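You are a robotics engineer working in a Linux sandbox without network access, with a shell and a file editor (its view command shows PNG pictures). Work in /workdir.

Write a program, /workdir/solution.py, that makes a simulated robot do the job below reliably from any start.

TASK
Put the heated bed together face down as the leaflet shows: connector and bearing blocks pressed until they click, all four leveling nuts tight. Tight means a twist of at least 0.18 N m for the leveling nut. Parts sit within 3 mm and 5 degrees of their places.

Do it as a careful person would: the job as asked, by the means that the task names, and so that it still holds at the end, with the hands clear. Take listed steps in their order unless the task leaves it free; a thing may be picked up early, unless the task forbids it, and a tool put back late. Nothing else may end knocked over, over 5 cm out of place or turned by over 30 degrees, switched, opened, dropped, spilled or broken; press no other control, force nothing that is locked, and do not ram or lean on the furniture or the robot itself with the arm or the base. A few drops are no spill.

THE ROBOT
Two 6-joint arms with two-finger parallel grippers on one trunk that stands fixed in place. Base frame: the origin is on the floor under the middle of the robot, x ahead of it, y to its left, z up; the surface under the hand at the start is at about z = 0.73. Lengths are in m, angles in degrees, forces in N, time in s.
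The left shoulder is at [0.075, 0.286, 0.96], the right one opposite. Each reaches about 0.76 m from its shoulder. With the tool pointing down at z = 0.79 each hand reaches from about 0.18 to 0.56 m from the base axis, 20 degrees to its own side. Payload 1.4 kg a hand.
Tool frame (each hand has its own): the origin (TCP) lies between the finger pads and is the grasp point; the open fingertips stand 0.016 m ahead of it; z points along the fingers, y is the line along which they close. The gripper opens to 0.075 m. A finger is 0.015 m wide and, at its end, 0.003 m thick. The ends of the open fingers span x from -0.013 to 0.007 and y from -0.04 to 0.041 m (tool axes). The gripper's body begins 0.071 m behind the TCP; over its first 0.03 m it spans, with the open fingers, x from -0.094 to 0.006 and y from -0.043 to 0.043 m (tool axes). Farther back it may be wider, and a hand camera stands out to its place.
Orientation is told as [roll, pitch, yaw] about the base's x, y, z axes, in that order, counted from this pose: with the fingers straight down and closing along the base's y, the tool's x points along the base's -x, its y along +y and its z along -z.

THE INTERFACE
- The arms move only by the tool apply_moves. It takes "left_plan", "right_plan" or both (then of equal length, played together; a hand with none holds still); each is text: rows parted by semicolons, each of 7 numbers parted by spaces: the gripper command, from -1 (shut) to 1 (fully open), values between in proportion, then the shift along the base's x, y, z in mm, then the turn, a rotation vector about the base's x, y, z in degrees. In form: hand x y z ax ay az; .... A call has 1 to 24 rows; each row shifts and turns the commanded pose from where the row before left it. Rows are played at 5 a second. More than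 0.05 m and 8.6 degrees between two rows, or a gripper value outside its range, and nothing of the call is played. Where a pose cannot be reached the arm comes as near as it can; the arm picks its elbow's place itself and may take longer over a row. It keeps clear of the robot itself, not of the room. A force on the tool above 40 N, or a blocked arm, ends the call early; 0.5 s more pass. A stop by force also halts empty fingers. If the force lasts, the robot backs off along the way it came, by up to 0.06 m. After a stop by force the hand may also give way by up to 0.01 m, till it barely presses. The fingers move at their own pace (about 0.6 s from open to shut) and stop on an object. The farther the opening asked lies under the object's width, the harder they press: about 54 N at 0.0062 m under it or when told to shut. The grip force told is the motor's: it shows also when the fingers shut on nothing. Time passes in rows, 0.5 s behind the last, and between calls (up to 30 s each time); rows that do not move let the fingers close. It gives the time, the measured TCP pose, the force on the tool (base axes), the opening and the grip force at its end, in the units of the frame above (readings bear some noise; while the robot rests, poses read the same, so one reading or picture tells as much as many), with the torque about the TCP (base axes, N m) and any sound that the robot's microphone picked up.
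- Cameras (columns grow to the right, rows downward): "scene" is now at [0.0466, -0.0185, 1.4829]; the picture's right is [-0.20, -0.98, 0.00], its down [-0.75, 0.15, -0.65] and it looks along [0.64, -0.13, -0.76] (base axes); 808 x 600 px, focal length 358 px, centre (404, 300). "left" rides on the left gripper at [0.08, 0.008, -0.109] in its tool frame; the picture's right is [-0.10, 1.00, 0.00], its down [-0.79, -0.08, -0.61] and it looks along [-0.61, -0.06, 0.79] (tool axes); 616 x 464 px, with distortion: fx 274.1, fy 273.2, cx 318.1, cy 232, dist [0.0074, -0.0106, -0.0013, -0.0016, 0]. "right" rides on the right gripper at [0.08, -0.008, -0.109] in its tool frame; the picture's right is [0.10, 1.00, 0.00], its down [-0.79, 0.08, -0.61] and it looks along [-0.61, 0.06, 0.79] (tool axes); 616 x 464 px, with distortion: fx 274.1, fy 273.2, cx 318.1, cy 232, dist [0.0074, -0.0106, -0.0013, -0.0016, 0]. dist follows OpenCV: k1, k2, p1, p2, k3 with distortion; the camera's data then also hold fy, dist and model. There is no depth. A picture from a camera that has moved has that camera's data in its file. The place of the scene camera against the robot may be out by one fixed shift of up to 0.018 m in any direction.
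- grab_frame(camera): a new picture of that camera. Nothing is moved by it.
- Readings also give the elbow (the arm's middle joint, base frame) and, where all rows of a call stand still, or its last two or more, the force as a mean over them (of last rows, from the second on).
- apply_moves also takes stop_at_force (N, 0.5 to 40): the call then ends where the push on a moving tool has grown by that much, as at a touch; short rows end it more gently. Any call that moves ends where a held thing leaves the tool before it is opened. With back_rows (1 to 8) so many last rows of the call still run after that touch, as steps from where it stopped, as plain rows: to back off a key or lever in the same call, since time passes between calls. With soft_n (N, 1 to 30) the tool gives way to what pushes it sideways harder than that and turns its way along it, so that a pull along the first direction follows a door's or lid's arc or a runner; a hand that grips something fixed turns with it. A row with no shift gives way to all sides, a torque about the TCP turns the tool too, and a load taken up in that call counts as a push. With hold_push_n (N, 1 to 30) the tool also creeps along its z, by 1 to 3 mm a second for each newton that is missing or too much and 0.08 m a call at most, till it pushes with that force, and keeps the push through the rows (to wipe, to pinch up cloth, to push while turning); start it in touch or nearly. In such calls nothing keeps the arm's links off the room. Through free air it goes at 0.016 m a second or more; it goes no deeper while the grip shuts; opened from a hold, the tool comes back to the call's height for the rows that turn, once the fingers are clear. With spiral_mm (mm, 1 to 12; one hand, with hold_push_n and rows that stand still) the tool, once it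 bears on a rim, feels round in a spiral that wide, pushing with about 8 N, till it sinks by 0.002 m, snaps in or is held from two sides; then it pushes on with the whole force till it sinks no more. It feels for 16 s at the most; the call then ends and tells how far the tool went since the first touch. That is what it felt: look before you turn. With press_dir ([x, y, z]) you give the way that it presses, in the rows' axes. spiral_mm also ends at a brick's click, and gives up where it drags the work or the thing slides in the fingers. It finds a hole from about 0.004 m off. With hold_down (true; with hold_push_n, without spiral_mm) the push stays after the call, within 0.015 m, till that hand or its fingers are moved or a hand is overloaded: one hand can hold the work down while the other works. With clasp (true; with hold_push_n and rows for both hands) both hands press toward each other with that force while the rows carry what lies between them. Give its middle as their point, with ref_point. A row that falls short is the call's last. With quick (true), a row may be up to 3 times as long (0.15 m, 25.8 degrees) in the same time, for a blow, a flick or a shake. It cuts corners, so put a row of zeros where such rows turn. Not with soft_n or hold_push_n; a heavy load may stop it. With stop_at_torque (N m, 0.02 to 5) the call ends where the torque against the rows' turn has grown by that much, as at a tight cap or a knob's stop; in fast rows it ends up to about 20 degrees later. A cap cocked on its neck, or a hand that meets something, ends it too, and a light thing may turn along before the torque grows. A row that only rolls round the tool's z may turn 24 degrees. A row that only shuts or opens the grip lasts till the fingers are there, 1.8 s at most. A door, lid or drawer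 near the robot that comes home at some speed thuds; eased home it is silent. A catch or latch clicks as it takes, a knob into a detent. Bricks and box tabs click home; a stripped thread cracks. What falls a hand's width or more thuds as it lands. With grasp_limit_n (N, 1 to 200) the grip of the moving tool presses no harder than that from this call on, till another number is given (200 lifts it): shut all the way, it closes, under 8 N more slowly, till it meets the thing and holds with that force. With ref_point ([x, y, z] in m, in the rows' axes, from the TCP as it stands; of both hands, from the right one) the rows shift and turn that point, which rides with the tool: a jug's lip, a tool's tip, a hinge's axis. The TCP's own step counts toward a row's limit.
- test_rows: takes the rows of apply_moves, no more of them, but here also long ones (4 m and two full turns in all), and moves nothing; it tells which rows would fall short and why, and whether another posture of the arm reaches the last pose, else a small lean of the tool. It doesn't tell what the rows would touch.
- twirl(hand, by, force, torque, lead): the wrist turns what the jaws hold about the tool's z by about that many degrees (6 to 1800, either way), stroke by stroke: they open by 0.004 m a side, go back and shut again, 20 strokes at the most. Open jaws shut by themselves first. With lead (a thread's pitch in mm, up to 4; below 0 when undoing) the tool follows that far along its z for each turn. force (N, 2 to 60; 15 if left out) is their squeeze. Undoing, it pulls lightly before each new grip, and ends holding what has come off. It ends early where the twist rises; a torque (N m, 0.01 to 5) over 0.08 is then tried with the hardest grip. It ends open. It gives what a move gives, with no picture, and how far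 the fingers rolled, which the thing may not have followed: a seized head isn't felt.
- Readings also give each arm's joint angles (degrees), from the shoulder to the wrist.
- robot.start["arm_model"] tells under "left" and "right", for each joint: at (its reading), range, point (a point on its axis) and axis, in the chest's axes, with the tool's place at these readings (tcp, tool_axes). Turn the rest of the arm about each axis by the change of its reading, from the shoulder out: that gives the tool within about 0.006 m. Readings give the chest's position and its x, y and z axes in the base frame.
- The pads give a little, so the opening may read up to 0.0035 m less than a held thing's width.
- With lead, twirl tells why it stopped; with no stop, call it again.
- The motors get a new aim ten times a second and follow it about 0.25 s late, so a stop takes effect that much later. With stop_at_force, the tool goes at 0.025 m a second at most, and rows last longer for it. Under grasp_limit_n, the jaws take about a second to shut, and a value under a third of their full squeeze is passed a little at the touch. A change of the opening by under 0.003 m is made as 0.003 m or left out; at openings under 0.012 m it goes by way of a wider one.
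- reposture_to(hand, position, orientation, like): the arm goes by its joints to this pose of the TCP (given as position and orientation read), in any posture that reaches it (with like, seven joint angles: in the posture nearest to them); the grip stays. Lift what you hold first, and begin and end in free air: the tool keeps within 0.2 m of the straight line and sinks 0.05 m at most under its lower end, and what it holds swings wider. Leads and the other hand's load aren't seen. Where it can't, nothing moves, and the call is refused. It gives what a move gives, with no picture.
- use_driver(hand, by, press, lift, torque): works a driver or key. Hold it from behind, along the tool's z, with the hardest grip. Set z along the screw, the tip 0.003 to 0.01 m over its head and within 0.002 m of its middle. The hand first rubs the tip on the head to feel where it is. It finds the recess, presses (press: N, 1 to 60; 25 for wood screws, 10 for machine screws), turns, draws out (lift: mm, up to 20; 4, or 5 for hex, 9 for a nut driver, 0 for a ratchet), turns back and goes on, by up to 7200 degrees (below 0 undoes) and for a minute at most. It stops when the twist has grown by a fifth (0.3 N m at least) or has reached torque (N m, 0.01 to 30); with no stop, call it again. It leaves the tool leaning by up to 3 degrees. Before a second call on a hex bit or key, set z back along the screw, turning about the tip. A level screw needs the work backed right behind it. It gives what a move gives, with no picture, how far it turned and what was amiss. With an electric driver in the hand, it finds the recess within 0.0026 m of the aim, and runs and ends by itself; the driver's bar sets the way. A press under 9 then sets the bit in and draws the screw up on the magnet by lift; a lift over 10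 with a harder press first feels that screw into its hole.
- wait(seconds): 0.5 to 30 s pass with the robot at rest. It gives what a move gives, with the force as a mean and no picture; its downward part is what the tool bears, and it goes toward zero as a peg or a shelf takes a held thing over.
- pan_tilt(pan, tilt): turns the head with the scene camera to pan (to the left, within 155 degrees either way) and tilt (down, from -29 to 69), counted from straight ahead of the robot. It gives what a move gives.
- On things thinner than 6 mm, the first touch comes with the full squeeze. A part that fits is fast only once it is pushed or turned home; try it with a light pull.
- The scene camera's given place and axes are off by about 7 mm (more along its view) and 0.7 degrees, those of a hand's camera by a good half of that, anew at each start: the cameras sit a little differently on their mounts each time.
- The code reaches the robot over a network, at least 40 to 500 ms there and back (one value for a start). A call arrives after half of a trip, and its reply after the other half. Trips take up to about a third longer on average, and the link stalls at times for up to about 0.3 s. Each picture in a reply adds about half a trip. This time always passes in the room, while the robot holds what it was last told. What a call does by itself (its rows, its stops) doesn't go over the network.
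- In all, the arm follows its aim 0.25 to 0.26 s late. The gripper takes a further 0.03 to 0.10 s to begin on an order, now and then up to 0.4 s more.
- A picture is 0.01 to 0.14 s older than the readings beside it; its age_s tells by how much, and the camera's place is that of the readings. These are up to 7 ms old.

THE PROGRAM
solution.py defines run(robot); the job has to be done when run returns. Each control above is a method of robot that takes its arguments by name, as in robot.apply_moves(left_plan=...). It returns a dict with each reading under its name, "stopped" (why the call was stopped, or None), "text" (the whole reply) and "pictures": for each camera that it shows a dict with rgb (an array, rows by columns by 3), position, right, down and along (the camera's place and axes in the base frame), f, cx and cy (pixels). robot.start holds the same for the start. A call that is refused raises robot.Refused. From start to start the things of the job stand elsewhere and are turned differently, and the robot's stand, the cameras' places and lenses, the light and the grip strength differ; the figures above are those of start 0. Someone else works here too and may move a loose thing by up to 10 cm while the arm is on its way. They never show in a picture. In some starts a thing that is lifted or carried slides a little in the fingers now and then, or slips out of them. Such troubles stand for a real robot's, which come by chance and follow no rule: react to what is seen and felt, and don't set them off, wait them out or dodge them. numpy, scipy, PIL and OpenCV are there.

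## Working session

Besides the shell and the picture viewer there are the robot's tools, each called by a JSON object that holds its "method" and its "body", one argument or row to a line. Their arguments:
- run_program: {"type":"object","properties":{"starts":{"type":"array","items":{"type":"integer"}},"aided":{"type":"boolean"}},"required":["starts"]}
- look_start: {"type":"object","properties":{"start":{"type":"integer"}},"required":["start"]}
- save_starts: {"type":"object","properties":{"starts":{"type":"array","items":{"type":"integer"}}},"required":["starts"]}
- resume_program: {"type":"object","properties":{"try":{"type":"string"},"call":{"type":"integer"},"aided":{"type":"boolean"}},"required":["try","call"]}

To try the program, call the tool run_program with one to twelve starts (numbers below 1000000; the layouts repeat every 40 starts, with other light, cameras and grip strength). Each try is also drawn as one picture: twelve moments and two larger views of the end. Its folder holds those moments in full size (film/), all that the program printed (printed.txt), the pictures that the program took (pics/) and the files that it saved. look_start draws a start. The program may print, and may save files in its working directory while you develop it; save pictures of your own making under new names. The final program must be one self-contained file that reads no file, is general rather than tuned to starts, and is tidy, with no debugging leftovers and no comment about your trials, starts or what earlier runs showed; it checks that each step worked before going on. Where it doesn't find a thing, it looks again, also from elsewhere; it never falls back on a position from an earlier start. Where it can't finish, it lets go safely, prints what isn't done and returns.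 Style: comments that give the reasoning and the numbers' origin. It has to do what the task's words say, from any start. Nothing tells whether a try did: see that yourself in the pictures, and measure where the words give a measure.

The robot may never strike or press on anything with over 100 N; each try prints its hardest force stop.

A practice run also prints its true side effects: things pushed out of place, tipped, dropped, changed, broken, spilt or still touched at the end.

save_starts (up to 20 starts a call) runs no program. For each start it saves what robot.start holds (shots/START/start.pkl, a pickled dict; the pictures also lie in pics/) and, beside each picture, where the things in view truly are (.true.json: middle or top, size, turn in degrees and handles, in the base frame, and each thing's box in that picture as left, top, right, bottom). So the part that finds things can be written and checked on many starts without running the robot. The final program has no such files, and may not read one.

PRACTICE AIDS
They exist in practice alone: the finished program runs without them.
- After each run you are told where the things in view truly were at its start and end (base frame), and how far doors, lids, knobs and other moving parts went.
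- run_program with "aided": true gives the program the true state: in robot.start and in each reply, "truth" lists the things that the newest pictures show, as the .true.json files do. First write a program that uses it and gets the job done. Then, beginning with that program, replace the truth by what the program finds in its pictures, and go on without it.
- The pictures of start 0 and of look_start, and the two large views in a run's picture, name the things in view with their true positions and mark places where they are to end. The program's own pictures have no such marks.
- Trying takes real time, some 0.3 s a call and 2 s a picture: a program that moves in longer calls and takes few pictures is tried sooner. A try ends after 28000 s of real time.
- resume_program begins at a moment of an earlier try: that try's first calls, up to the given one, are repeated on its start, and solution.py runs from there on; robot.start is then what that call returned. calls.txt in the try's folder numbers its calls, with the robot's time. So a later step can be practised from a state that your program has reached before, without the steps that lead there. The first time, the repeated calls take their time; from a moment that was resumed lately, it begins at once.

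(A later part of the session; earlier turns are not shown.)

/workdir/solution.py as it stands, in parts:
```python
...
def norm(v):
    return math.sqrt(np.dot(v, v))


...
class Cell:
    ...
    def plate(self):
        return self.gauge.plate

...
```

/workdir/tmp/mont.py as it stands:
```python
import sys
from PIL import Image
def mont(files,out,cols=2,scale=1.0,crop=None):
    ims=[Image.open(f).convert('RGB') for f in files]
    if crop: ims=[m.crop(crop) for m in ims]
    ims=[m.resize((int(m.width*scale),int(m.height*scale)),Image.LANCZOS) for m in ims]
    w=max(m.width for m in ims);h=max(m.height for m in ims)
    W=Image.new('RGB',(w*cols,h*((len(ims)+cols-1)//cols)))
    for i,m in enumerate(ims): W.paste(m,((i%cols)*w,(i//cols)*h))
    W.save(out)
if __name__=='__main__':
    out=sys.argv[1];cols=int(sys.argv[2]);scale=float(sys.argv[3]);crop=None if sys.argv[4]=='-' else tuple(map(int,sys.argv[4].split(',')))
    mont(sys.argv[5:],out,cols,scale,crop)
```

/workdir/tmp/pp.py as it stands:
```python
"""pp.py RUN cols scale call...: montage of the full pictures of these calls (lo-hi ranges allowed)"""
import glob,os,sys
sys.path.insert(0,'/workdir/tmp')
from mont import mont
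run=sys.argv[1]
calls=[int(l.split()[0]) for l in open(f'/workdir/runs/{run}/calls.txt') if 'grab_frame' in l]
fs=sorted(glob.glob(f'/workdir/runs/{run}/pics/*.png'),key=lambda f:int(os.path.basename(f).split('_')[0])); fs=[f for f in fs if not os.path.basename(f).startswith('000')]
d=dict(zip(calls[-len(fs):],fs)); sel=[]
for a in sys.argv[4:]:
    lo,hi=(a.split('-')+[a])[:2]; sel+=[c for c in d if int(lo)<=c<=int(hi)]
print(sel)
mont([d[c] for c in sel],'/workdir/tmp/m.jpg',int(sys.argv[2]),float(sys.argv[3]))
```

```bash
cd /workdir; cat tmp/mock.py | head -120; grep -n "def start_on" -A45 src/80_fitting.py
```

```text
"""dry run of the whole job with perfect perception: finds python errors, reach failures, collisions, time"""
import sys,time,json,glob,pickle,traceback,os
src=''.join(open(f).read() for f in sorted(glob.glob('/workdir/src/*.py')))
exec(src); exec(open('/workdir/dev/tools.py').read())
VERB=os.environ.get('V'); OUT=[]
def P(*a,file='log'):
    if file!='log': return
    if VERB: print(*[round(float(x),2) if isinstance(x,(float,np.floating)) else x for x in a],flush=True)
    if a[0]=='=====': OUT.append(f"{KEY[[k for k in KINDS if k.name==a[2]][0]][:4]}{'' if a[3] else '~'}{a[6][0]}{a[5]:.0f}")
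    if a[0]=='===== aside': OUT.append(f'aside:{a[1][:4]}{a[2]:.0f}')
    if a[0]=='drag': OUT.append('DRAG')
    if a[0]=='better place' and a[4] is None: OUT.append(f'<{a[1]:.1f} at {a[3][:2].round()} carr {np.round(a[5],1)}>')
    if a[0]=='===== rake': OUT.append(f'(tilt {a[5]:.0f} past {a[6]:.0f})')
    if a[0]=='  spanner': OUT.append(f'[{a[1][0]}{a[4]:.0f}/{a[6]-a[7]:.0f}]')
    if a[0]=='TROUBLE': OUT.append(f'\n   TROUBLE({a[1]}; {a[3]})')
def shot(*a,**k): pass
def checkpoint(c,n):
    if sum('TROUBLE' in o for o in OUT)>1: raise KeyError('two troubles')
    if int(n)>=int(os.environ.get('UNTIL',99)): raise StopIteration
def truth_gap(*a): return ''
class Refused(Exception): pass
rng=np.random.default_rng(0)
class Mock:
    Refused=Refused
    def __init__(s,n):
        s.start=pickle.load(open(f'/workdir/shots/{n}/start.pkl','rb')); s.time=0; s.calls=0; s.pics=0; s.width=0; s.sound=''; s.turn=0; s.tz=.07; s.cell=None; s.key=None
        s.q={d:read_joints(d,s.start) for d in SIDES}; s.cmd={d:read_tool(d,s.start) for d in SIDES}; s.open={d:.075 for d in SIDES}
    def reply(s,stopped=None):
        s.calls+=1; r={'time':round(s.time,1),'stopped':stopped,'text':'heard: '+s.sound}; s.sound=''
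        for d in SIDES:
            q=s.q[d]; T=chain(d,q)[0]; R=T[:3,:3]@POINTING_DOWN; g=1 if d=='right' else -1
            r.update({d+'_position':T[:3,3].tolist(),d+'_orientation':deg([math.atan2(R[2,1],R[2,2]),-math.asin(R[2,0]),heading(R)]),d+'_opening':s.open[d],
              d+'_joint angles':deg([g*q[0],q[1],0,q[2],q[3],np.pi/2-g*q[4],-g*q[5]]),d+'_force':[0,0,0],d+'_wrist_torque':[0,0,s.tz],d+'_grip_force':0})
        return r
    def follow(s,d):
        q=joints_for(d,s.cmd[d]); q[5]=s.q[d][5]+(q[5]-s.q[d][5]+np.pi)%(2*np.pi)-np.pi
        if not np.isfinite(q).all() or (q<JOINT_LOW-rad([5,5,14,6,6,6])).any() or (q>JOINT_HIGH+rad(6)).any():
            OUT.append(f'\n   LIMIT({deg(q).round()} {[f.name for f in traceback.extract_stack()][-7:-3]})'); return
        e=q-s.q[d]; s.q[d]=s.q[d]+np.sign(e)*np.maximum(np.abs(e)-LAG,0)
    def apply_moves(s,**k):
        d='left' if 'left_plan' in k else 'right'; rows=np.array([[float(v) for v in r.split()] for r in k[d+'_plan'].split(';')]); assert len(rows)<=24
        Ts=[]; stopped=None; names=[f.name for f in traceback.extract_stack()]
        for r in rows:
            assert norm(r[1:4])<=50 and norm(r[4:])<=8.6 and abs(r[0])<=1,r
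            s.cmd[d]=moved(s.cmd[d],np.r_[r[1:4]*MM,rad(r[4:])]); q0=s.q[d][5]; s.follow(d); s.time+=.2; s.open[d]=max((r[0]+1)/2*.075,s.width-.0015 if r[0]<-.99 else 0)
            Ts.append(s.cell.arms[d].tool(s.cell.arms[d].state(s.q[d])))
            if k.get('stop_at_torque',1)<.2:
                s.turn+=abs(q0-s.q[d][5])/2/np.pi
                if s.turn>6: stopped='torque'; s.cmd[d]=chain(d,s.q[d])[0]; break
        s.tz=s.tz+.03 if 'tighten' in names and len(rows)==2 else .07
        if 'press' in names: s.sound='snap'
        s.time+=.8
        if 'travel' in names and s.cell.board is not None:
            c=s.cell; things=c.things(); key=[(id(a),b.tobytes()) for a,b in things]
            if key!=s.key: s.key=key; s.terr=Terrain(things)
            room=s.terr.room(Ts,s.open[d]); 
            if c.hold: room=np.minimum(room,[s.terr.distance(apply(T@c.hold.on_tool,c.hold.kind.shape.corners)).min()-1e-3 for T in Ts])
            if room[2:].size and room[2:].min()<0: OUT.append(f'\n   HIT({room.min()*1e3:.0f} row {room.argmin()}/{len(room)} at {Ts[room.argmin()][:3,3]*1e3} {names[-7:-4]})')
        return s.reply(stopped)
    def reposture_to(s,hand,position,orientation,like=None):
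        r,p,y=rad(orientation); s.cmd[hand]=pose(rot_z(y)@rot_y(p)@rot_x(r)@POINTING_DOWN,position); s.follow(hand); s.time+=2.5; return s.reply()
def pulse(s,step):
    r=s.robot; r.q[s.side]=r.q[s.side]+step+(step!=0)*rng.normal(size=6)*PULSE_SCATTER*.7; r.cmd[s.side]=s.command=chain(s.side,s.q)[0]; r.time+=1.4; s.note(r.reply()); return True
Arm.pulse=pulse
_wob=Arm.wobble
def wobble(s,*a):
    _wob(s,*a); h=s.robot.cell.hold
    if h.kind is CONNECTOR:
        T=h.pose.copy(); T[:3,3]=apply(h.cell.plate,(.005,.06,.003)); s.robot.q[s.side]=s.reach(h.tool_for(T)); s.note(s.robot.reply()); s.robot.cmd[s.side]=s.command=chain(s.side,s.q)[0]
Arm.wobble=wobble
def look(c,arm,held=(),**k):
    v=View(c.robot.start['pictures'][arm.side]); v.pose,v.on_plate=arm.camera(),100; v.hand=inverse(v.pose)@arm.tool(); c.robot.pics+=1; c.robot.calls+=1; c.robot.time+=1; return v
Cell.look=look
class Sight:
    def __init__(s,view,kind,b=()): s.view=view; s.kind=kind; s.shape=kind.shape
    def score(s,T): return .8
def refine(sights,T,doubt,**k):
    if 'screw_down' in [f.name for f in traceback.extract_stack()]: T=T.copy(); T[2,3]=PLATE_Z+.022+max(6-ROBOT[0].turn,0)*.0008
    return T,.8
def likely_poses(sights,turns,point,reach,count): return [pose(turns[0],point-turns[0]@sights[0].kind.shape.centre)]
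def has_gone(c,p,v): return False
_take,_drag,_screw,_set=take,drag_plate,screw_down,set_down
def take(c,p,k): c.robot.width=k.width; return _take(c,p,k)
def drag_plate(c,g): c.robot.width=.006; return _drag(c,g)
def screw_down(c,n): c.robot.width=.038; c.robot.turn=0; return _screw(c,n)
_rake=rake
def rake(c,p):
    import types; c.robot.width=0; c.robot.last=types.SimpleNamespace(part=Part(p.kind,shifted(p.pose,.045*unit((ARM_BASE[c.nearer_arm(p.centre).side]-p.centre)*(1,1,0))))); OUT.append('RAKE'); return _rake(c,p)
def set_down(h,g): ROBOT[0].last=h; return _set(h,g)
def examine(c,kind,point,thorough=False):
    v=[c.look_at(c.nearer_arm(point),point)]; c.look_at(c.nearer_arm(point),point,v)
    T=c.robot.last.part.pose
    if kind.period==np.pi: T=max((T,T@pose(rot_z(np.pi))),key=lambda T:max((T[:3,:3]@r[2])[2] for r in kind.rests))
    F=laid_flat(kind,T)
    if F is None:
        rest=max(kind.rests,key=lambda r:(T[:3,:3]@r[2])[2]); up=T[:3,:3]@rest[2]
        if not kind.period and abs(T[2,2])<.6: up=unit(UP-T[:3,2]*T[2,2])
        F=turned(T,turn_onto(up,UP),apply(T,kind.shape.centre))
    p=Part(kind,F); p.pose=shifted(F,(ground(c.board,p.centre)-lowest(kind,F))*UP); c.loose.append(p); return p
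def survey(c,attempts=2):
    for p in c.loose:
        v=[c.look_at(c.nearer_arm(p.centre),p.centre)]; c.look_at(c.nearer_arm(p.centre),p.centre,v)
    c.doubtful=[]
def calibrate(c):
    n=c.robot.n; seen={}; c.robot.cell=c
    for f in glob.glob(f'/workdir/shots/{n}/pics/*.true.json'):
        d=json.load(open(f)); d=d if isinstance(d,list) else d.get('things',d)
        for t in d:
            if 'size' in t: seen[t['name'],tuple(t['centre'])]=t
    tr=list(seen.values()); g=lambda s:[t for t in tr if s in t['name']][0]
    t=g('bed plate'); c.gauge=Gauge(c.arms,pose(rot_z(rad(t['yaw'])),(*t['centre'][:2],PLATE_Z)))
    t=g('work board') if n!=15 else {'yaw':-90,'centre':(.59,0,.74)}; T=pose(rot_z(rad(t['yaw'])),(*t['centre'][:2],BOARD_Z)); c.board=T if T[0,1]>0 else T@pose(rot_z(np.pi))
    for t in tr:
        for k in KINDS:
            if KEY[k] in t['name']:
                p=np.array(t['centre']); Rm=rot_z(rad(t['yaw'])); tilt=t['tilt']
                if tilt>60:
                    Rm=Rm@rot_x(np.pi/2)
                    if tilt>170: Rm=Rm@rot_x(np.pi/2)
                elif tilt>2: Rm=rot(np.cross(UP,board_edge(c.board,p)[1])*rad(tilt))@Rm
75:def start_on(hold, seat, entry, deep, pitch, within, twist=0):
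76-    """Lowers the part here and there over its seat until it has gone on. All in mm and degrees.
77-    entry: how high over its seat it meets the peg. deep: how far it has sunk from there once it has found the way.
78-    pitch: the step of the search. within: as in line_up. twist: of the wobble."""
79-    arm, entry, deep = hold.arm, entry * MM, deep * MM
80-    along = hold.cell.plate[:3, :3].T @ unit((hold.pose - arm.camera())[:3, 3] * (1, 1, 0))
81-    for i, (ahead, aside) in enumerate(np.array(SEARCH) * pitch * MM):
82-        height = line_up(hold, shifted(seat, ahead * along + aside * np.cross(UP, along) + entry * UP), within)
83-        command = arm.lower(height + deep + 7 * MM, hold.point)  # presses with 3 to 5 N
84-        for size in rad([1.2, 2.5]):
85-            if hold.pose[2, 3] > (hold.cell.plate @ seat)[2, 3] + entry - deep - 2 * MM:
86-                arm.wobble(command, size, rad(twist) + size / 2)
87-        if hold.snapped:
88-            return
89-        at = off_seat(hold, seat)[:3]
90-        slide = hold.misjudged(at, (0.8, 0.8, np.inf))  # supposing that it is on the peg
91-        if norm(at[:2]) < 5 * MM and at[2] + slide[2] < entry - deep:
92-            hold.correct(slide)
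93-            return
94-        if norm(at[:2]) < 5 * MM and i == 0 and not hold.felt and at[2] > entry - 0.7 * deep:
95-            hold.correct(hold.misjudged(at - entry * UP, (np.inf, np.inf, 1)))
96-    raise Trouble(f"the {hold.kind.name} does not go on")
97-
98-
99-def slide_home(hold, seat):
100-    """Down the stud, 12 mm at a time, and at last 3 mm more than is left, which presses with about 2 N."""
101-    height = hold.part.pose[2, 3] - (hold.cell.plate @ seat)[2, 3]
102-    while height > 14 * MM:
103-        hold.lift(-12 * MM)
104-        height = min(off_seat(hold, seat, slid=True)[2], height - 6 * MM)
105-    hold.lift(-height - 3 * MM)
106-
107-
108-def press(arm, point):
109-    """Bears straight down at a point of the tool, harder and harder until something is heard. Beyond some 28 N the
110-    robot soon takes the arm for blocked and eases off, so the last two pushes are only brief ones."""
111-    start, earlier = arm.q, len(arm.sounds)
112-    for force in (10, 16, 22, 28, 34, 41):
113-        command = start + arm.strain(-force * UP, point)
114-        going = arm.play([start + arm.strain((3 - force) * UP, point), command, command])
115-        P('  press', force, going, arm.reading('force'), deg(arm.q - start), arm.sounds[earlier:])  #D
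116-        if arm.sounds[earlier:] or (not going and "blocked" not in arm.reply["stopped"]):
117-            break
118-    if going:
119-        arm.play([arm.q + share * (command - arm.q) for share in (0.6, 0.3, 0)])
120-
```

```bash
cd /workdir; rm -rf /tmp/w13; mkdir -p /tmp/w13; cp -r dev /tmp/w13/; mkdir /tmp/w13/tmp; cp tmp/mock.py tmp/plan.py /tmp/w13/tmp/; cp -r src_v13 /tmp/w13/src; ln -s /workdir/shots /tmp/w13/shots; cd /tmp/w13; sed -i 's#/workdir#/tmp/w13#g' tmp/*.py dev/*.py; timeout 50 python3 -u tmp/mock.py 1 2>&1 | tail -4
```

```text
KeyError: 'two troubles'
1 DRAG <1.0 at [ 455. -153.] carr [0.8 0. ]> relir3 
   TROUBLE(the strain relief does not go on; assemble do mount put_on fit_relief start_on) <1.0 at [ 455. -153.] carr [0.8 0. ]> relir3 
   TROUBLE(the strain relief does not go on; assemble do mount put_on fit_relief start_on) <1.0 at [ 455. -153.] carr [0.8 0. ]> | 1071s calls 488 pics 190 cpu 20
```

{"method": "run_program", "body": {
  "starts": [169,170,171,172,173,174,175,176,177,201],
  "aided": false
}}

```text
start 169: the program ran to its end; ended at 2697 s after 1518 calls; force stops 0; side effects: none; picture: runs/049_start169/film.png
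truly, at the start (base frame, m): heated bed plate middle [0.659, -0.107, 0.76], turned -100.0 degrees; strain relief middle [0.532, 0.043, 0.748], turned 14.0 degrees; tall bed spacer middle [0.497, 0.24, 0.751], turned -91.0 degrees; tall bed spacer middle [0.432, 0.055, 0.738], turned 88.0 degrees; short bed spacer middle [0.381, -0.003, 0.736], turned 5.0 degrees; tall bed spacer middle [0.561, 0.116, 0.751], turned -136.0 degrees; bed carriage middle [0.656, 0.108, 0.756], turned -91.0 degrees; heater connector middle [0.485, -0.031, 0.748], turned 148.0 degrees; linear bearing block middle [0.497, -0.123, 0.754], turned 33.0 degrees; leveling nut middle [0.486, -0.249, 0.748], turned 112.0 degrees; leveling nut middle [0.471, -0.403, 0.748], turned 97.0 degrees; leveling nut middle [0.552, -0.288, 0.748], turned -92.0 degrees; green work board middle [0.589, -0.106, 0.74], turned -91.0 degrees; orange cloth middle [0.578, 0.416, 0.748], its own corners [[0.684, 0.439, 0.731], [0.577, 0.445, 0.731], [0.512, 0.346, 0.744], [0.62, 0.471, 0.732]], 25% lying open; hex key middle [0.54, 0.72, 0.862], turned -90.0 degrees; red parts tray middle [0.63, 0.64, 0.873], turned -90.0 degrees
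truly, at the end (base frame, m): heated bed plate middle [0.51, -0.338, 0.767], turned -14.0 degrees; strain relief middle [0.476, -0.287, 0.768], turned -124.0 degrees; tall bed spacer middle [0.551, -0.405, 0.77], turned -57.0 degrees; tall bed spacer middle [0.444, -0.379, 0.77], turned 99.0 degrees; short bed spacer middle [0.469, -0.261, 0.765], turned -123.0 degrees; tall bed spacer middle [0.578, -0.299, 0.76], turned -95.0 degrees; bed carriage middle [0.643, 0.105, 0.756], turned -90.0 degrees; heater connector middle [0.53, -0.282, 0.761], turned 165.0 degrees; linear bearing block middle [0.362, -0.09, 0.742], turned 31.0 degrees; linear bearing block middle [0.696, -0.332, 0.754], turned -31.0 degrees; leveling nut middle [0.357, 0.065, 0.736], turned 147.0 degrees; leveling nut middle [0.477, -0.407, 0.749], turned 83.0 degrees; leveling nut middle [0.369, -0.177, 0.736], turned -59.0 degrees; leveling nut middle [0.62, -0.403, 0.748], turned 40.0 degrees; orange cloth middle [0.578, 0.416, 0.748], its own corners [[0.684, 0.439, 0.731], [0.577, 0.445, 0.731], [0.512, 0.346, 0.744], [0.62, 0.471, 0.732]], 25% lying open; red parts tray middle [0.63, 0.64, 0.873], turned -90.0 degrees
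Stopped, because the bed plate is not to be made out.
Not done: 1 x strain relief, 1 x short spacer, 1 x carriage, 2 x bearing block, 4 x leveling nut.

start 170: the program ran to its end; ended at 2759 s after 1482 calls; force stops 0; side effects: none; picture: runs/049_start170/film.png
truly, at the start (base frame, m): heated bed plate middle [0.5, -0.039, 0.76], turned 176.0 degrees; strain relief middle [0.317, 0.119, 0.748], turned 25.0 degrees; tall bed spacer middle [0.375, 0.295, 0.751], turned -112.0 degrees; tall bed spacer middle [0.403, 0.069, 0.751], turned 103.0 degrees; short bed spacer middle [0.555, 0.373, 0.736], turned 125.0 degrees; tall bed spacer middle [0.404, 0.197, 0.751], turned -76.0 degrees; bed carriage middle [0.502, 0.215, 0.756], turned -90.0 degrees; heater connector middle [0.517, 0.121, 0.748], turned -148.0 degrees; linear bearing block middle [0.342, 0.012, 0.754], turned -166.0 degrees; linear bearing block middle [0.312, -0.259, 0.754], turned -172.0 degrees; leveling nut middle [0.441, -0.171, 0.748], turned -80.0 degrees; leveling nut middle [0.384, -0.239, 0.748], turned -15.0 degrees; leveling nut middle [0.355, -0.176, 0.748], turned 43.0 degrees; leveling nut middle [0.443, -0.311, 0.748], turned 38.0 degrees; green work board middle [0.44, 0.0, 0.74], turned -90.0 degrees; orange cloth middle [0.428, 0.516, 0.748], its own corners [[0.534, 0.539, 0.731], [0.427, 0.546, 0.731], [0.362, 0.446, 0.744], [0.47, 0.571, 0.732]], 25% lying open
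truly, at the end (base frame, m): heated bed plate middle [0.453, 0.0, 0.76], turned 177.0 degrees; strain relief middle [0.493, -0.072, 0.755], turned 177.0 degrees; tall bed spacer middle [0.511, 0.052, 0.758], turned 160.0 degrees; short bed spacer middle [0.505, -0.057, 0.76], turned 45.0 degrees; tall bed spacer middle [0.396, -0.052, 0.758], turned -106.0 degrees; bed carriage middle [0.452, 0.001, 0.772], turned -3.0 degrees; heater connector middle [0.445, -0.059, 0.76], turned -4.0 degrees; linear bearing block middle [0.474, 0.0, 0.783], turned 178.0 degrees; linear bearing block middle [0.43, 0.002, 0.783], turned -4.0 degrees; leveling nut middle [0.505, -0.057, 0.777], turned -127.0 degrees; leveling nut middle [0.401, 0.058, 0.777], turned -20.0 degrees; leveling nut middle [0.395, -0.052, 0.777], turned 46.0 degrees; leveling nut middle [0.511, 0.053, 0.777], turned 69.0 degrees; orange cloth middle [0.428, 0.516, 0.748], its own corners [[0.534, 0.539, 0.731], [0.427, 0.546, 0.731], [0.362, 0.446, 0.744], [0.47, 0.571, 0.732]], 25% lying open; red parts tray middle [0.48, 0.74, 0.873], turned -90.0 degrees
The heated bed is together.

start 171: the program ran to its end; ended at 3040 s after 1654 calls; force stops 0; side effects: none; picture: runs/049_start171/film.png
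truly, at the start (base frame, m): heated bed plate middle [0.578, -0.022, 0.76], turned -160.0 degrees; strain relief middle [0.478, 0.154, 0.748], turned 13.0 degrees; tall bed spacer middle [0.373, 0.388, 0.739], turned -68.0 degrees; tall bed spacer middle [0.423, 0.233, 0.751], turned 76.0 degrees; short bed spacer middle [0.333, 0.141, 0.736], turned 42.0 degrees; tall bed spacer middle [0.418, 0.104, 0.751], turned 161.0 degrees; bed carriage middle [0.603, 0.216, 0.756], turned -90.0 degrees; heater connector middle [0.42, 0.149, 0.748], turned -159.0 degrees; linear bearing block middle [0.426, -0.013, 0.754], turned -140.0 degrees; linear bearing block middle [0.357, -0.272, 0.743], turned -32.0 degrees; leveling nut middle [0.439, -0.139, 0.748], turned -70.0 degrees; leveling nut middle [0.463, -0.318, 0.748], turned -145.0 degrees; leveling nut middle [0.35, -0.064, 0.736], turned -48.0 degrees; leveling nut middle [0.67, -0.289, 0.748], turned -57.0 degrees; green work board middle [0.542, 0.001, 0.74], turned -90.0 degrees
truly, at the end (base frame, m): heated bed plate middle [0.459, -0.122, 0.76], turned -179.0 degrees; strain relief middle [0.504, -0.191, 0.755], turned -180.0 degrees; tall bed spacer middle [0.514, -0.066, 0.758], turned -123.0 degrees; tall bed spacer middle [0.404, -0.068, 0.758], turned 12.0 degrees; short bed spacer middle [0.516, -0.175, 0.76], turned -21.0 degrees; tall bed spacer middle [0.406, -0.178, 0.758], turned 106.0 degrees; bed carriage middle [0.459, -0.121, 0.772], turned -179.0 degrees; heater connector middle [0.455, -0.182, 0.76], turned -179.0 degrees; linear bearing block middle [0.481, -0.121, 0.783], turned -180.0 degrees; linear bearing block middle [0.437, -0.122, 0.783], turned -179.0 degrees; leveling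 nut middle [0.515, -0.176, 0.777], turned 134.0 degrees; leveling nut middle [0.403, -0.068, 0.777], turned -115.0 degrees; leveling nut middle [0.405, -0.178, 0.777], turned -14.0 degrees; leveling nut middle [0.513, -0.066, 0.777], turned -69.0 degrees; orange cloth middle [0.528, 0.516, 0.748], its own corners [[0.634, 0.539, 0.731], [0.527, 0.545, 0.731], [0.462, 0.446, 0.744], [0.57, 0.571, 0.732]], 25% lying open; red parts tray middle [0.58, 0.74, 0.873], turned -90.0 degrees
The heated bed is together.

start 172: the program ran to its end; ended at 2863 s after 1588 calls; force stops 0; side effects: none; picture: runs/049_start172/film.png
truly, at the start (base frame, m): heated bed plate middle [0.534, 0.01, 0.76], turned -23.0 degrees; strain relief middle [0.391, 0.16, 0.748], turned -55.0 degrees; tall bed spacer middle [0.584, 0.345, 0.751], turned 50.0 degrees; tall bed spacer middle [0.401, 0.031, 0.751], turned -62.0 degrees; short bed spacer middle [0.315, 0.219, 0.736], turned -2.0 degrees; tall bed spacer middle [0.44, 0.238, 0.751], turned -19.0 degrees; bed carriage middle [0.602, 0.215, 0.756], turned -90.0 degrees; heater connector middle [0.469, 0.134, 0.748], turned 137.0 degrees; linear bearing block middle [0.67, -0.071, 0.754], turned 149.0 degrees; linear bearing block middle [0.492, -0.31, 0.754], turned -130.0 degrees; leveling nut middle [0.519, -0.144, 0.748], turned -70.0 degrees; leveling nut middle [0.401, -0.239, 0.748], turned 6.0 degrees; leveling nut middle [0.396, -0.028, 0.748], turned 33.0 degrees; leveling nut middle [0.602, -0.308, 0.748], turned 15.0 degrees; green work board middle [0.54, 0.0, 0.74], turned -90.0 degrees; orange cloth middle [0.528, 0.516, 0.748], its own corners [[0.634, 0.539, 0.731], [0.527, 0.545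, 0.731], [0.462, 0.446, 0.744], [0.57, 0.571, 0.732]], 25% lying open
truly, at the end (base frame, m): heated bed plate middle [0.483, -0.183, 0.76], turned -22.0 degrees; strain relief middle [0.469, -0.103, 0.755], turned -22.0 degrees; tall bed spacer middle [0.411, -0.214, 0.758], turned -6.0 degrees; tall bed spacer middle [0.554, -0.152, 0.758], turned -97.0 degrees; short bed spacer middle [0.452, -0.112, 0.76], turned -42.0 degrees; tall bed spacer middle [0.513, -0.254, 0.758], turned -65.0 degrees; bed carriage middle [0.482, -0.182, 0.772], turned 158.0 degrees; heater connector middle [0.51, -0.13, 0.76], turned -22.0 degrees; linear bearing block middle [0.462, -0.174, 0.783], turned 158.0 degrees; linear bearing block middle [0.503, -0.191, 0.783], turned 158.0 degrees; leveling nut middle [0.411, -0.214, 0.777], turned -86.0 degrees; leveling nut middle [0.513, -0.255, 0.777], turned -12.0 degrees; leveling nut middle [0.452, -0.112, 0.777], turned -50.0 degrees; leveling nut middle [0.554, -0.153, 0.777], turned 3.0 degrees; orange cloth middle [0.528, 0.516, 0.748], its own corners [[0.634, 0.539, 0.731], [0.527, 0.545, 0.731], [0.462, 0.446, 0.744], [0.57, 0.571, 0.732]], 25% lying open; red parts tray middle [0.58, 0.74, 0.873], turned -90.0 degrees
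The heated bed is together.

start 173: the program ran to its end; ended at 3298 s after 1687 calls; force stops 0; side effects: none; picture: runs/049_start173/film.png
truly, at the start (base frame, m): heated bed plate middle [0.505, -0.1, 0.76], turned -90.0 degrees; strain relief middle [0.393, 0.148, 0.748], turned -152.0 degrees; tall bed spacer middle [0.294, 0.002, 0.739], turned -165.0 degrees; tall bed spacer middle [0.403, 0.036, 0.751], turned -84.0 degrees; short bed spacer middle [0.448, 0.249, 0.748], turned 44.0 degrees; tall bed spacer middle [0.435, 0.006, 0.751], turned -19.0 degrees; bed carriage middle [0.552, 0.115, 0.756], turned -90.0 degrees; heater connector middle [0.418, 0.071, 0.748], turned 28.0 degrees; linear bearing block middle [0.328, -0.159, 0.75], turned 70.0 degrees; linear bearing block middle [0.612, -0.402, 0.754], turned 142.0 degrees; leveling nut middle [0.389, -0.139, 0.748], turned 121.0 degrees; leveling nut middle [0.492, -0.384, 0.748], turned -34.0 degrees; leveling nut middle [0.611, -0.217, 0.748], turned -179.0 degrees; leveling nut middle [0.345, -0.355, 0.748], turned -64.0 degrees; orange cloth middle [0.478, 0.416, 0.748], its own corners [[0.584, 0.439, 0.731], [0.477, 0.445, 0.731], [0.412, 0.346, 0.744], [0.52, 0.471, 0.732]], 25% lying open; hex key middle [0.44, 0.72, 0.862], turned -90.0 degrees
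truly, at the end (base frame, m): heated bed plate middle [0.451, -0.123, 0.76], turned -98.0 degrees; strain relief middle [0.526, -0.09, 0.755], turned -99.0 degrees; tall bed spacer middle [0.388, -0.17, 0.758], turned 148.0 degrees; tall bed spacer middle [0.404, -0.061, 0.758], turned -137.0 degrees; short bed spacer middle [0.513, -0.076, 0.76], turned 19.0 degrees; tall bed spacer middle [0.498, -0.185, 0.758], turned -64.0 degrees; bed carriage middle [0.45, -0.122, 0.772], turned -98.0 degrees; heater connector middle [0.51, -0.137, 0.76], turned -99.0 degrees; linear bearing block middle [0.447, -0.144, 0.783], turned 82.0 degrees; linear bearing block middle [0.454, -0.101, 0.783], turned -99.0 degrees; leveling nut middle [0.498, -0.185, 0.777], turned 78.0 degrees; leveling nut middle [0.404, -0.061, 0.777], turned -25.0 degrees; leveling nut middle [0.513, -0.076, 0.777], turned 137.0 degrees; leveling nut middle [0.389, -0.17, 0.777], turned -72.0 degrees; orange cloth middle [0.478, 0.416, 0.748], its own corners [[0.584, 0.439, 0.731], [0.477, 0.445, 0.731], [0.412, 0.346, 0.744], [0.52, 0.471, 0.732]], 25% lying open; hex key middle [0.44, 0.72, 0.862], turned -90.0 degrees
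The heated bed is together.

start 174: the program ran to its end; ended at 2946 s after 1474 calls; force stops 0; side effects: none; picture: runs/049_start174/film.png
truly, at the start (base frame, m): heated bed plate middle [0.571, 0.018, 0.76], turned 180.0 degrees; strain relief middle [0.413, 0.097, 0.748], turned -91.0 degrees; tall bed spacer middle [0.3, 0.289, 0.739], turned -107.0 degrees; tall bed spacer middle [0.345, 0.145, 0.751], turned -156.0 degrees; short bed spacer middle [0.408, 0.413, 0.736], turned 40.0 degrees; tall bed spacer middle [0.453, 0.173, 0.751], turned 168.0 degrees; bed carriage middle [0.552, 0.265, 0.756], turned -90.0 degrees; heater connector middle [0.373, 0.181, 0.748], turned -5.0 degrees; linear bearing block middle [0.32, -0.013, 0.742], turned -25.0 degrees; linear bearing block middle [0.532, -0.172, 0.754], turned -34.0 degrees; leveling nut middle [0.403, 0.038, 0.748], turned -178.0 degrees; leveling nut middle [0.334, -0.192, 0.746], turned -148.0 degrees; leveling nut middle [0.594, -0.095, 0.748], turned -65.0 degrees; leveling nut middle [0.573, -0.252, 0.748], turned 63.0 degrees; green work board middle [0.49, 0.05, 0.74], turned -90.0 degrees
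truly, at the end (base frame, m): heated bed plate middle [0.443, 0.019, 0.76], turned -180.0 degrees; strain relief middle [0.487, -0.05, 0.755], turned 180.0 degrees; tall bed spacer middle [0.499, 0.074, 0.758], turned 155.0 degrees; short bed spacer middle [0.498, -0.036, 0.76], turned 164.0 degrees; tall bed spacer middle [0.388, 0.074, 0.758], turned 176.0 degrees; bed carriage middle [0.443, 0.02, 0.772], turned 0.0 degrees; heater connector middle [0.438, -0.041, 0.76], turned 178.0 degrees; linear bearing block middle [0.465, 0.02, 0.783], turned 180.0 degrees; linear bearing block middle [0.421, 0.02, 0.783], turned -2.0 degrees; leveling nut middle [0.388, 0.074, 0.777], turned 118.0 degrees; leveling nut middle [0.388, -0.036, 0.777], turned -12.0 degrees; leveling nut middle [0.498, -0.036, 0.777], turned -113.0 degrees; leveling nut middle [0.498, 0.074, 0.777], turned 77.0 degrees; orange cloth middle [0.478, 0.566, 0.748], its own corners [[0.584, 0.589, 0.731], [0.477, 0.595, 0.731], [0.412, 0.496, 0.744], [0.52, 0.621, 0.732]], 25% lying open; red parts tray middle [0.53, 0.79, 0.873], turned -90.0 degrees
The heated bed is together.

start 175: the program ran to its end; ended at 3721 s after 2169 calls; force stops 0; side effects: none; picture: runs/049_start175/film.png
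truly, at the start (base frame, m): heated bed plate middle [0.609, -0.031, 0.76], turned -80.0 degrees; strain relief middle [0.535, 0.201, 0.748], turned -107.0 degrees; tall bed spacer middle [0.412, 0.06, 0.739], turned 117.0 degrees; tall bed spacer middle [0.464, 0.057, 0.751], turned -113.0 degrees; short bed spacer middle [0.54, 0.365, 0.736], turned -7.0 degrees; tall bed spacer middle [0.432, 0.155, 0.739], turned 128.0 degrees; bed carriage middle [0.652, 0.215, 0.756], turned -90.0 degrees; heater connector middle [0.567, 0.08, 0.748], turned 141.0 degrees; linear bearing block middle [0.42, -0.089, 0.742], turned -1.0 degrees; linear bearing block middle [0.476, -0.197, 0.754], turned 125.0 degrees; leveling nut middle [0.71, -0.174, 0.748], turned -90.0 degrees; leveling nut middle [0.685, -0.311, 0.748], turned -21.0 degrees; leveling nut middle [0.422, -0.022, 0.74], turned -88.0 degrees; leveling nut middle [0.449, -0.29, 0.748], turned -8.0 degrees; green work board middle [0.59, 0.0, 0.74], turned -90.0 degrees
truly, at the end (base frame, m): heated bed plate middle [0.511, -0.204, 0.76], turned -87.0 degrees; strain relief middle [0.579, -0.158, 0.755], turned -88.0 degrees; tall bed spacer middle [0.459, -0.261, 0.758], turned 82.0 degrees; tall bed spacer middle [0.568, -0.256, 0.758], turned -164.0 degrees; tall bed spacer middle [0.454, -0.152, 0.758], turned 79.0 degrees; bed carriage middle [0.51, -0.203, 0.772], turned -87.0 degrees; heater connector middle [0.571, -0.206, 0.76], turned 93.0 degrees; linear bearing block middle [0.509, -0.181, 0.783], turned 93.0 degrees; linear bearing block middle [0.511, -0.225, 0.783], turned -87.0 degrees; leveling nut middle [0.453, -0.151, 0.777], turned -75.0 degrees; leveling nut middle [0.568, -0.256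, 0.777], turned -35.0 degrees; leveling nut middle [0.563, -0.146, 0.777], turned -107.0 degrees; leveling nut middle [0.458, -0.261, 0.777], turned 8.0 degrees; orange cloth middle [0.578, 0.516, 0.748], its own corners [[0.684, 0.539, 0.731], [0.577, 0.545, 0.731], [0.512, 0.446, 0.744], [0.62, 0.571, 0.732]], 25% lying open
The heated bed is together.

start 176: the program ran to its end; ended at 2571 s after 1461 calls; force stops 0; side effects: none; picture: runs/049_start176/film.png
truly, at the start (base frame, m): heated bed plate middle [0.505, -0.05, 0.76], turned -90.0 degrees; strain relief middle [0.443, 0.076, 0.748], turned -14.0 degrees; tall bed spacer middle [0.299, -0.003, 0.739], turned -19.0 degrees; tall bed spacer middle [0.457, 0.132, 0.751], turned -132.0 degrees; short bed spacer middle [0.261, 0.299, 0.736], turned 83.0 degrees; tall bed spacer middle [0.342, 0.21, 0.751], turned 169.0 degrees; bed carriage middle [0.552, 0.165, 0.756], turned -90.0 degrees; heater connector middle [0.299, 0.031, 0.736], turned 130.0 degrees; linear bearing block middle [0.555, -0.215, 0.754], turned 35.0 degrees; linear bearing block middle [0.502, -0.362, 0.754], turned 27.0 degrees; leveling nut middle [0.333, -0.228, 0.745], turned 177.0 degrees; leveling nut middle [0.588, -0.325, 0.748], turned 107.0 degrees; leveling nut middle [0.352, -0.088, 0.748], turned 18.0 degrees; leveling nut middle [0.419, -0.36, 0.748], turned -101.0 degrees; orange cloth middle [0.478, 0.466, 0.748], its own corners [[0.584, 0.489, 0.731], [0.477, 0.495, 0.731], [0.412, 0.396, 0.744], [0.52, 0.521, 0.732]], 25% lying open; red parts tray middle [0.53, 0.69, 0.873], turned -90.0 degrees
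truly, at the end (base frame, m): heated bed plate middle [0.427, -0.043, 0.76], turned -88.0 degrees; strain relief middle [0.496, 0.003, 0.755], turned -88.0 degrees; tall bed spacer middle [0.483, -0.096, 0.758], turned -64.0 degrees; tall bed spacer middle [0.375, -0.1, 0.758], turned -174.0 degrees; tall bed spacer middle [0.37, 0.011, 0.758], turned 169.0 degrees; bed carriage middle [0.426, -0.043, 0.772], turned -88.0 degrees; heater connector middle [0.487, -0.045, 0.76], turned -88.0 degrees; linear bearing block middle [0.425, -0.021, 0.783], turned 92.0 degrees; linear bearing block middle [0.427, -0.065, 0.783], turned 92.0 degrees; leveling nut middle [0.484, -0.095, 0.777], turned -119.0 degrees; leveling nut middle [0.37, 0.01, 0.777], turned 132.0 degrees; leveling nut middle [0.48, 0.014, 0.777], turned -44.0 degrees; leveling nut middle [0.374, -0.1, 0.777], turned -101.0 degrees; orange cloth middle [0.478, 0.466, 0.748], its own corners [[0.584, 0.489, 0.731], [0.477, 0.495, 0.731], [0.412, 0.396, 0.744], [0.52, 0.521, 0.732]], 25% lying open; red parts tray middle [0.53, 0.69, 0.873], turned -90.0 degrees; hex key middle [0.44, 0.77, 0.862], turned -90.0 degrees
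The heated bed is together.

start 177: the program ran to its end; ended at 2501 s after 1422 calls; force stops 1, the hardest at 40 N; side effects: none; picture: runs/049_start177/film.png
truly, at the start (base frame, m): heated bed plate middle [0.51, 0.025, 0.76], turned 169.0 degrees; strain relief middle [0.41, 0.178, 0.748], turned -143.0 degrees; tall bed spacer middle [0.292, 0.313, 0.739], turned -15.0 degrees; tall bed spacer middle [0.356, 0.13, 0.751], turned -70.0 degrees; short bed spacer middle [0.245, 0.262, 0.736], turned -6.0 degrees; tall bed spacer middle [0.345, 0.255, 0.751], turned -11.0 degrees; bed carriage middle [0.552, 0.215, 0.756], turned -90.0 degrees; heater connector middle [0.365, 0.049, 0.748], turned 50.0 degrees; linear bearing block middle [0.314, -0.122, 0.743], turned 25.0 degrees; linear bearing block middle [0.476, -0.257, 0.754], turned -111.0 degrees; leveling nut middle [0.375, -0.005, 0.748], turned 103.0 degrees; leveling nut middle [0.374, -0.308, 0.748], turned 104.0 degrees; leveling nut middle [0.431, -0.156, 0.748], turned -2.0 degrees; leveling nut middle [0.573, -0.307, 0.748], turned 71.0 degrees; green work board middle [0.49, 0.0, 0.74], turned -90.0 degrees
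truly, at the end (base frame, m): heated bed plate middle [0.44, 0.019, 0.76], turned 179.0 degrees; strain relief middle [0.482, -0.051, 0.755], turned 178.0 degrees; tall bed spacer middle [0.496, 0.073, 0.758], turned -115.0 degrees; short bed spacer middle [0.494, -0.036, 0.76], turned -43.0 degrees; tall bed spacer middle [0.386, 0.075, 0.758], turned -47.0 degrees; bed carriage middle [0.439, 0.02, 0.772], turned -1.0 degrees; heater connector middle [0.434, -0.041, 0.76], turned -2.0 degrees; linear bearing block middle [0.417, 0.02, 0.783], turned 178.0 degrees; linear bearing block middle [0.461, 0.019, 0.783], turned -1.0 degrees; leveling nut middle [0.386, 0.075, 0.777], turned 98.0 degrees; leveling nut middle [0.384, -0.035, 0.777], turned 130.0 degrees; leveling nut middle [0.494, -0.037, 0.777], turned -48.0 degrees; leveling nut middle [0.496, 0.073, 0.777], turned 91.0 degrees; orange cloth middle [0.478, 0.516, 0.748], its own corners [[0.584, 0.539, 0.731], [0.477, 0.546, 0.731], [0.412, 0.446, 0.744], [0.52, 0.571, 0.732]], 25% lying open; red parts tray middle [0.53, 0.74, 0.873], turned -90.0 degrees; hex key middle [0.44, 0.82, 0.862], turned -90.0 degrees
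The heated bed is together.

start 201: the program ran to its end; ended at 2653 s after 1477 calls; force stops 0; side effects: none; picture: runs/049_start201/film.png
truly, at the start (base frame, m): heated bed plate middle [0.505, -0.138, 0.76], turned 95.0 degrees; strain relief middle [0.326, 0.007, 0.748], turned 136.0 degrees; tall bed spacer middle [0.29, 0.269, 0.739], turned 64.0 degrees; tall bed spacer middle [0.344, 0.082, 0.751], turned -115.0 degrees; short bed spacer middle [0.432, 0.231, 0.748], turned 5.0 degrees; tall bed spacer middle [0.384, -0.058, 0.751], turned 18.0 degrees; bed carriage middle [0.507, 0.103, 0.756], turned -90.0 degrees; heater connector middle [0.313, -0.07, 0.748], turned 22.0 degrees; linear bearing block middle [0.356, -0.2, 0.754], turned -84.0 degrees; linear bearing block middle [0.385, -0.304, 0.754], turned -54.0 degrees; leveling nut middle [0.297, -0.232, 0.748], turned 96.0 degrees; leveling nut middle [0.496, -0.425, 0.748], turned -87.0 degrees; leveling nut middle [0.484, -0.273, 0.748], turned 19.0 degrees; leveling nut middle [0.432, -0.412, 0.748], turned 164.0 degrees; green work board middle [0.444, -0.111, 0.74], turned -90.0 degrees
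truly, at the end (base frame, m): heated bed plate middle [0.46, -0.147, 0.76], turned 98.0 degrees; strain relief middle [0.397, -0.2, 0.755], turned 97.0 degrees; tall bed spacer middle [0.522, -0.194, 0.758], turned 2.0 degrees; tall bed spacer middle [0.506, -0.084, 0.758], turned -152.0 degrees; short bed spacer middle [0.413, -0.209, 0.76], turned -29.0 degrees; tall bed spacer middle [0.398, -0.1, 0.758], turned -13.0 degrees; bed carriage middle [0.459, -0.147, 0.772], turned -82.0 degrees; heater connector middle [0.4, -0.151, 0.76], turned 98.0 degrees; linear bearing block middle [0.462, -0.168, 0.783], turned -82.0 degrees; linear bearing block middle [0.456, -0.125, 0.783], turned -82.0 degrees; leveling nut middle [0.397, -0.1, 0.777], turned 52.0 degrees; leveling nut middle [0.522, -0.194, 0.777], turned -122.0 degrees; leveling nut middle [0.413, -0.209, 0.777], turned 1.0 degrees; leveling nut middle [0.506, -0.085, 0.777], turned -169.0 degrees; orange cloth middle [0.428, 0.416, 0.748], its own corners [[0.534, 0.439, 0.731], [0.427, 0.446, 0.731], [0.362, 0.346, 0.744], [0.47, 0.471, 0.732]], 25% lying open; spool scale tare button middle [0.614, 0.665, 0.879], slid to -0.0 (shut 0.0, open 0.002)
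truly, parts that move: spool scale tare button slides from 0 (shut) to 2 (open) mm: -0 at the start, -0 to -0 on the way, -0 at the end
The heated bed is together.
```

```bash
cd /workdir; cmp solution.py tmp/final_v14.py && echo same
cat > tmp/meas.py <<'EOF'
import numpy as np
# true end places as printed by run 049: plate(x,y,yaw); relief, connector, carriage, blocks as (x,y,z,yaw); spacers, nuts as (x,y,z)
D={
170:dict(p=(453,0,177),rel=(493,-72,755,177),con=(445,-59,760,-4),car=(452,1,772,-3),blk=[(474,0,783,178),(430,2,783,-4)],sh=[(505,-57,760)],tall=[(511,52,758),(396,-52,758)],nut=[(505,-57,777),(401,58,777),(395,-52,777),(511,53,777)]),
171:dict(p=(459,-122,-179),rel=(504,-191,755,-180),con=(455,-182,760,-179),car=(459,-121,772,-179),blk=[(481,-121,783,-180),(437,-122,783,-179)],sh=[(516,-175,760)],tall=[(514,-66,758),(404,-68,758),(406,-178,758)],nut=[(515,-176,777),(403,-68,777),(405,-178,777),(513,-66,777)]),
172:dict(p=(483,-183,-22),rel=(469,-103,755,-22),con=(510,-130,760,-22),car=(482,-182,772,158),blk=[(462,-174,783,158),(503,-191,783,158)],sh=[(452,-112,760)],tall=[(411,-214,758),(554,-152,758),(513,-254,758)],nut=[(411,-214,777),(513,-255,777),(452,-112,777),(554,-153,777)]),
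173:dict(p=(451,-123,-98),rel=(526,-90,755,-99),con=(510,-137,760,-99),car=(450,-122,772,-98),blk=[(447,-144,783,82),(454,-101,783,-99)],sh=[(513,-76,760)],tall=[(388,-170,758),(404,-61,758),(498,-185,758)],nut=[(498,-185,777),(404,-61,777),(513,-76,777),(389,-170,777)]),
174:dict(p=(443,19,-180),rel=(487,-50,755,180),con=(438,-41,760,178),car=(443,20,772,0),blk=[(465,20,783,180),(421,20,783,-2)],sh=[(498,-36,760)],tall=[(499,74,758),(388,74,758)],nut=[(388,74,777),(388,-36,777),(498,-36,777),(498,74,777)]),
175:dict(p=(511,-204,-87),rel=(579,-158,755,-88),con=(571,-206,760,93),car=(510,-203,772,-87),blk=[(509,-181,783,93),(511,-225,783,-87)],sh=[],tall=[(459,-261,758),(568,-256,758),(454,-152,758)],nut=[(453,-151,777),(568,-256,777),(563,-146,777),(458,-261,777)]),
176:dict(p=(427,-43,-88),rel=(496,3,755,-88),con=(487,-45,760,-88),car=(426,-43,772,-88),blk=[(425,-21,783,92),(427,-65,783,92)],sh=[],tall=[(483,-96,758),(375,-100,758),(370,11,758)],nut=[(484,-95,777),(370,10,777),(480,14,777),(374,-100,777)]),
177:dict(p=(440,19,179),rel=(482,-51,755,178),con=(434,-41,760,-2),car=(439,20,772,-1),blk=[(417,20,783,178),(461,19,783,-1)],sh=[(494,-36,760)],tall=[(496,73,758),(386,75,758)],nut=[(386,75,777),(384,-35,777),(494,-37,777),(496,73,777)]),
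201:dict(p=(460,-147,98),rel=(397,-200,755,97),con=(400,-151,760,98),car=(459,-147,772,-82),blk=[(462,-168,783,-82),(456,-125,783,-82)],sh=[(413,-209,760)],tall=[(522,-194,758),(506,-84,758),(398,-100,758)],nut=[(397,-100,777),(522,-194,777),(413,-209,777),(506,-85,777)])}
S=[(-55,55),(55,55),(55,-55),(-55,-55)]
W=dict(rel=[(-43.5,70)],con=[(5,60)],car=[(0,0)],blk=[(-22,0),(22,0)],sh=S[:1],tall=S[1:],nut=S)
for n,d in D.items():
    x,y,a=d['p']; c,s=np.cos(np.radians(a)),np.sin(np.radians(a)); mm=dg=0
    for k,w in W.items():
        for t in (d[k] if isinstance(d[k],list) else [d[k]]):
            l=np.array([c*(t[0]-x)+s*(t[1]-y),-s*(t[0]-x)+c*(t[1]-y)]); mm=max(mm,np.linalg.norm(np.array(w)-l,axis=1).min())
            if len(t)>3: dg=max(dg,abs((t[3]-a+90)%180-90))
    print(n,'worst %.1f mm %d deg'%(mm,dg),'spacers not in view:',4-len(d['sh'])-len(d['tall']))
EOF
python3 tmp/meas.py
```

```text
same
170 worst 1.5 mm 1 deg spacers not in view: 1
171 worst 1.5 mm 1 deg spacers not in view: 0
172 worst 1.4 mm 0 deg spacers not in view: 0
173 worst 1.4 mm 1 deg spacers not in view: 0
174 worst 1.1 mm 2 deg spacers not in view: 1
175 worst 1.5 mm 1 deg spacers not in view: 1
176 worst 1.2 mm 0 deg spacers not in view: 1
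177 worst 1.4 mm 1 deg spacers not in view: 1
201 worst 1.3 mm 1 deg spacers not in view: 0
```

View /workdir/runs/049_start169/film.png

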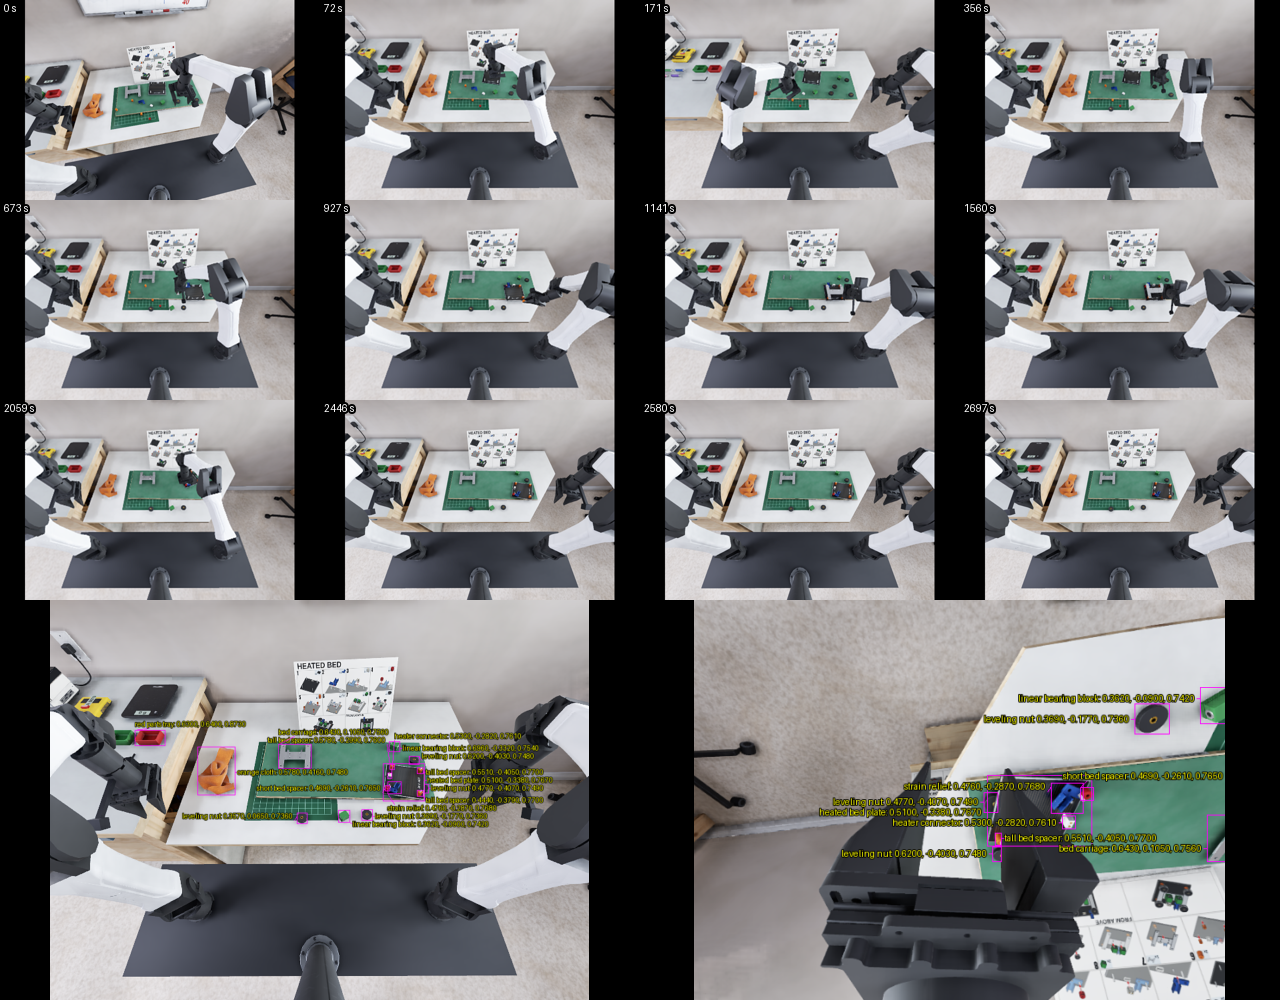

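```bash
cd /workdir; python3 - <<'EOF' > /tmp/sel.txt
L=[l.split() for l in open('/workdir/runs/049_start169/calls.txt') if 'grab_frame' in l]
sel=[]
for t in (760,1000,1090,1130,1200,1300,1400,1500,1580,1660,1740,1800,1860,1920,1980,2040,2100,2160,2220,2280):
    sel.append(min(L,key=lambda l:abs(float(l[1])-t)))
print(' '.join(l[0] for l in sel)); import sys; print([(l[0],l[1]) for l in sel],file=sys.stderr)
EOF
timeout 100 python3 -u tmp/pp.py 049_start169 5 0.52 $(cat /tmp/sel.txt)
```

```text
[386, 534, 600, 638, 672, 726, 789, 860, 913, 960, 1000, 1040, 1079, 1118, 1143, 1175, 1204, 1242, 1271, 1301][('386', '758.8'), ('534', '1003.4'), ('600', '1090.3'), ('638', '1136.5'), ('672', '1202.1'), ('726', '1302.2'), ('789', '1396.9'), ('860', '1500.7'), ('913', '1582.9'), ('960', '1660.3'), ('1000', '1735.6'), ('1040', '1797.7'), ('1079', '1861.9'), ('1118', '1923.3'), ('1143', '1978.8'), ('1175', '2043.4'), ('1204', '2098.8'), ('1242', '2169.2'), ('1271', '2221.4'), ('1301', '2272.3')]
```

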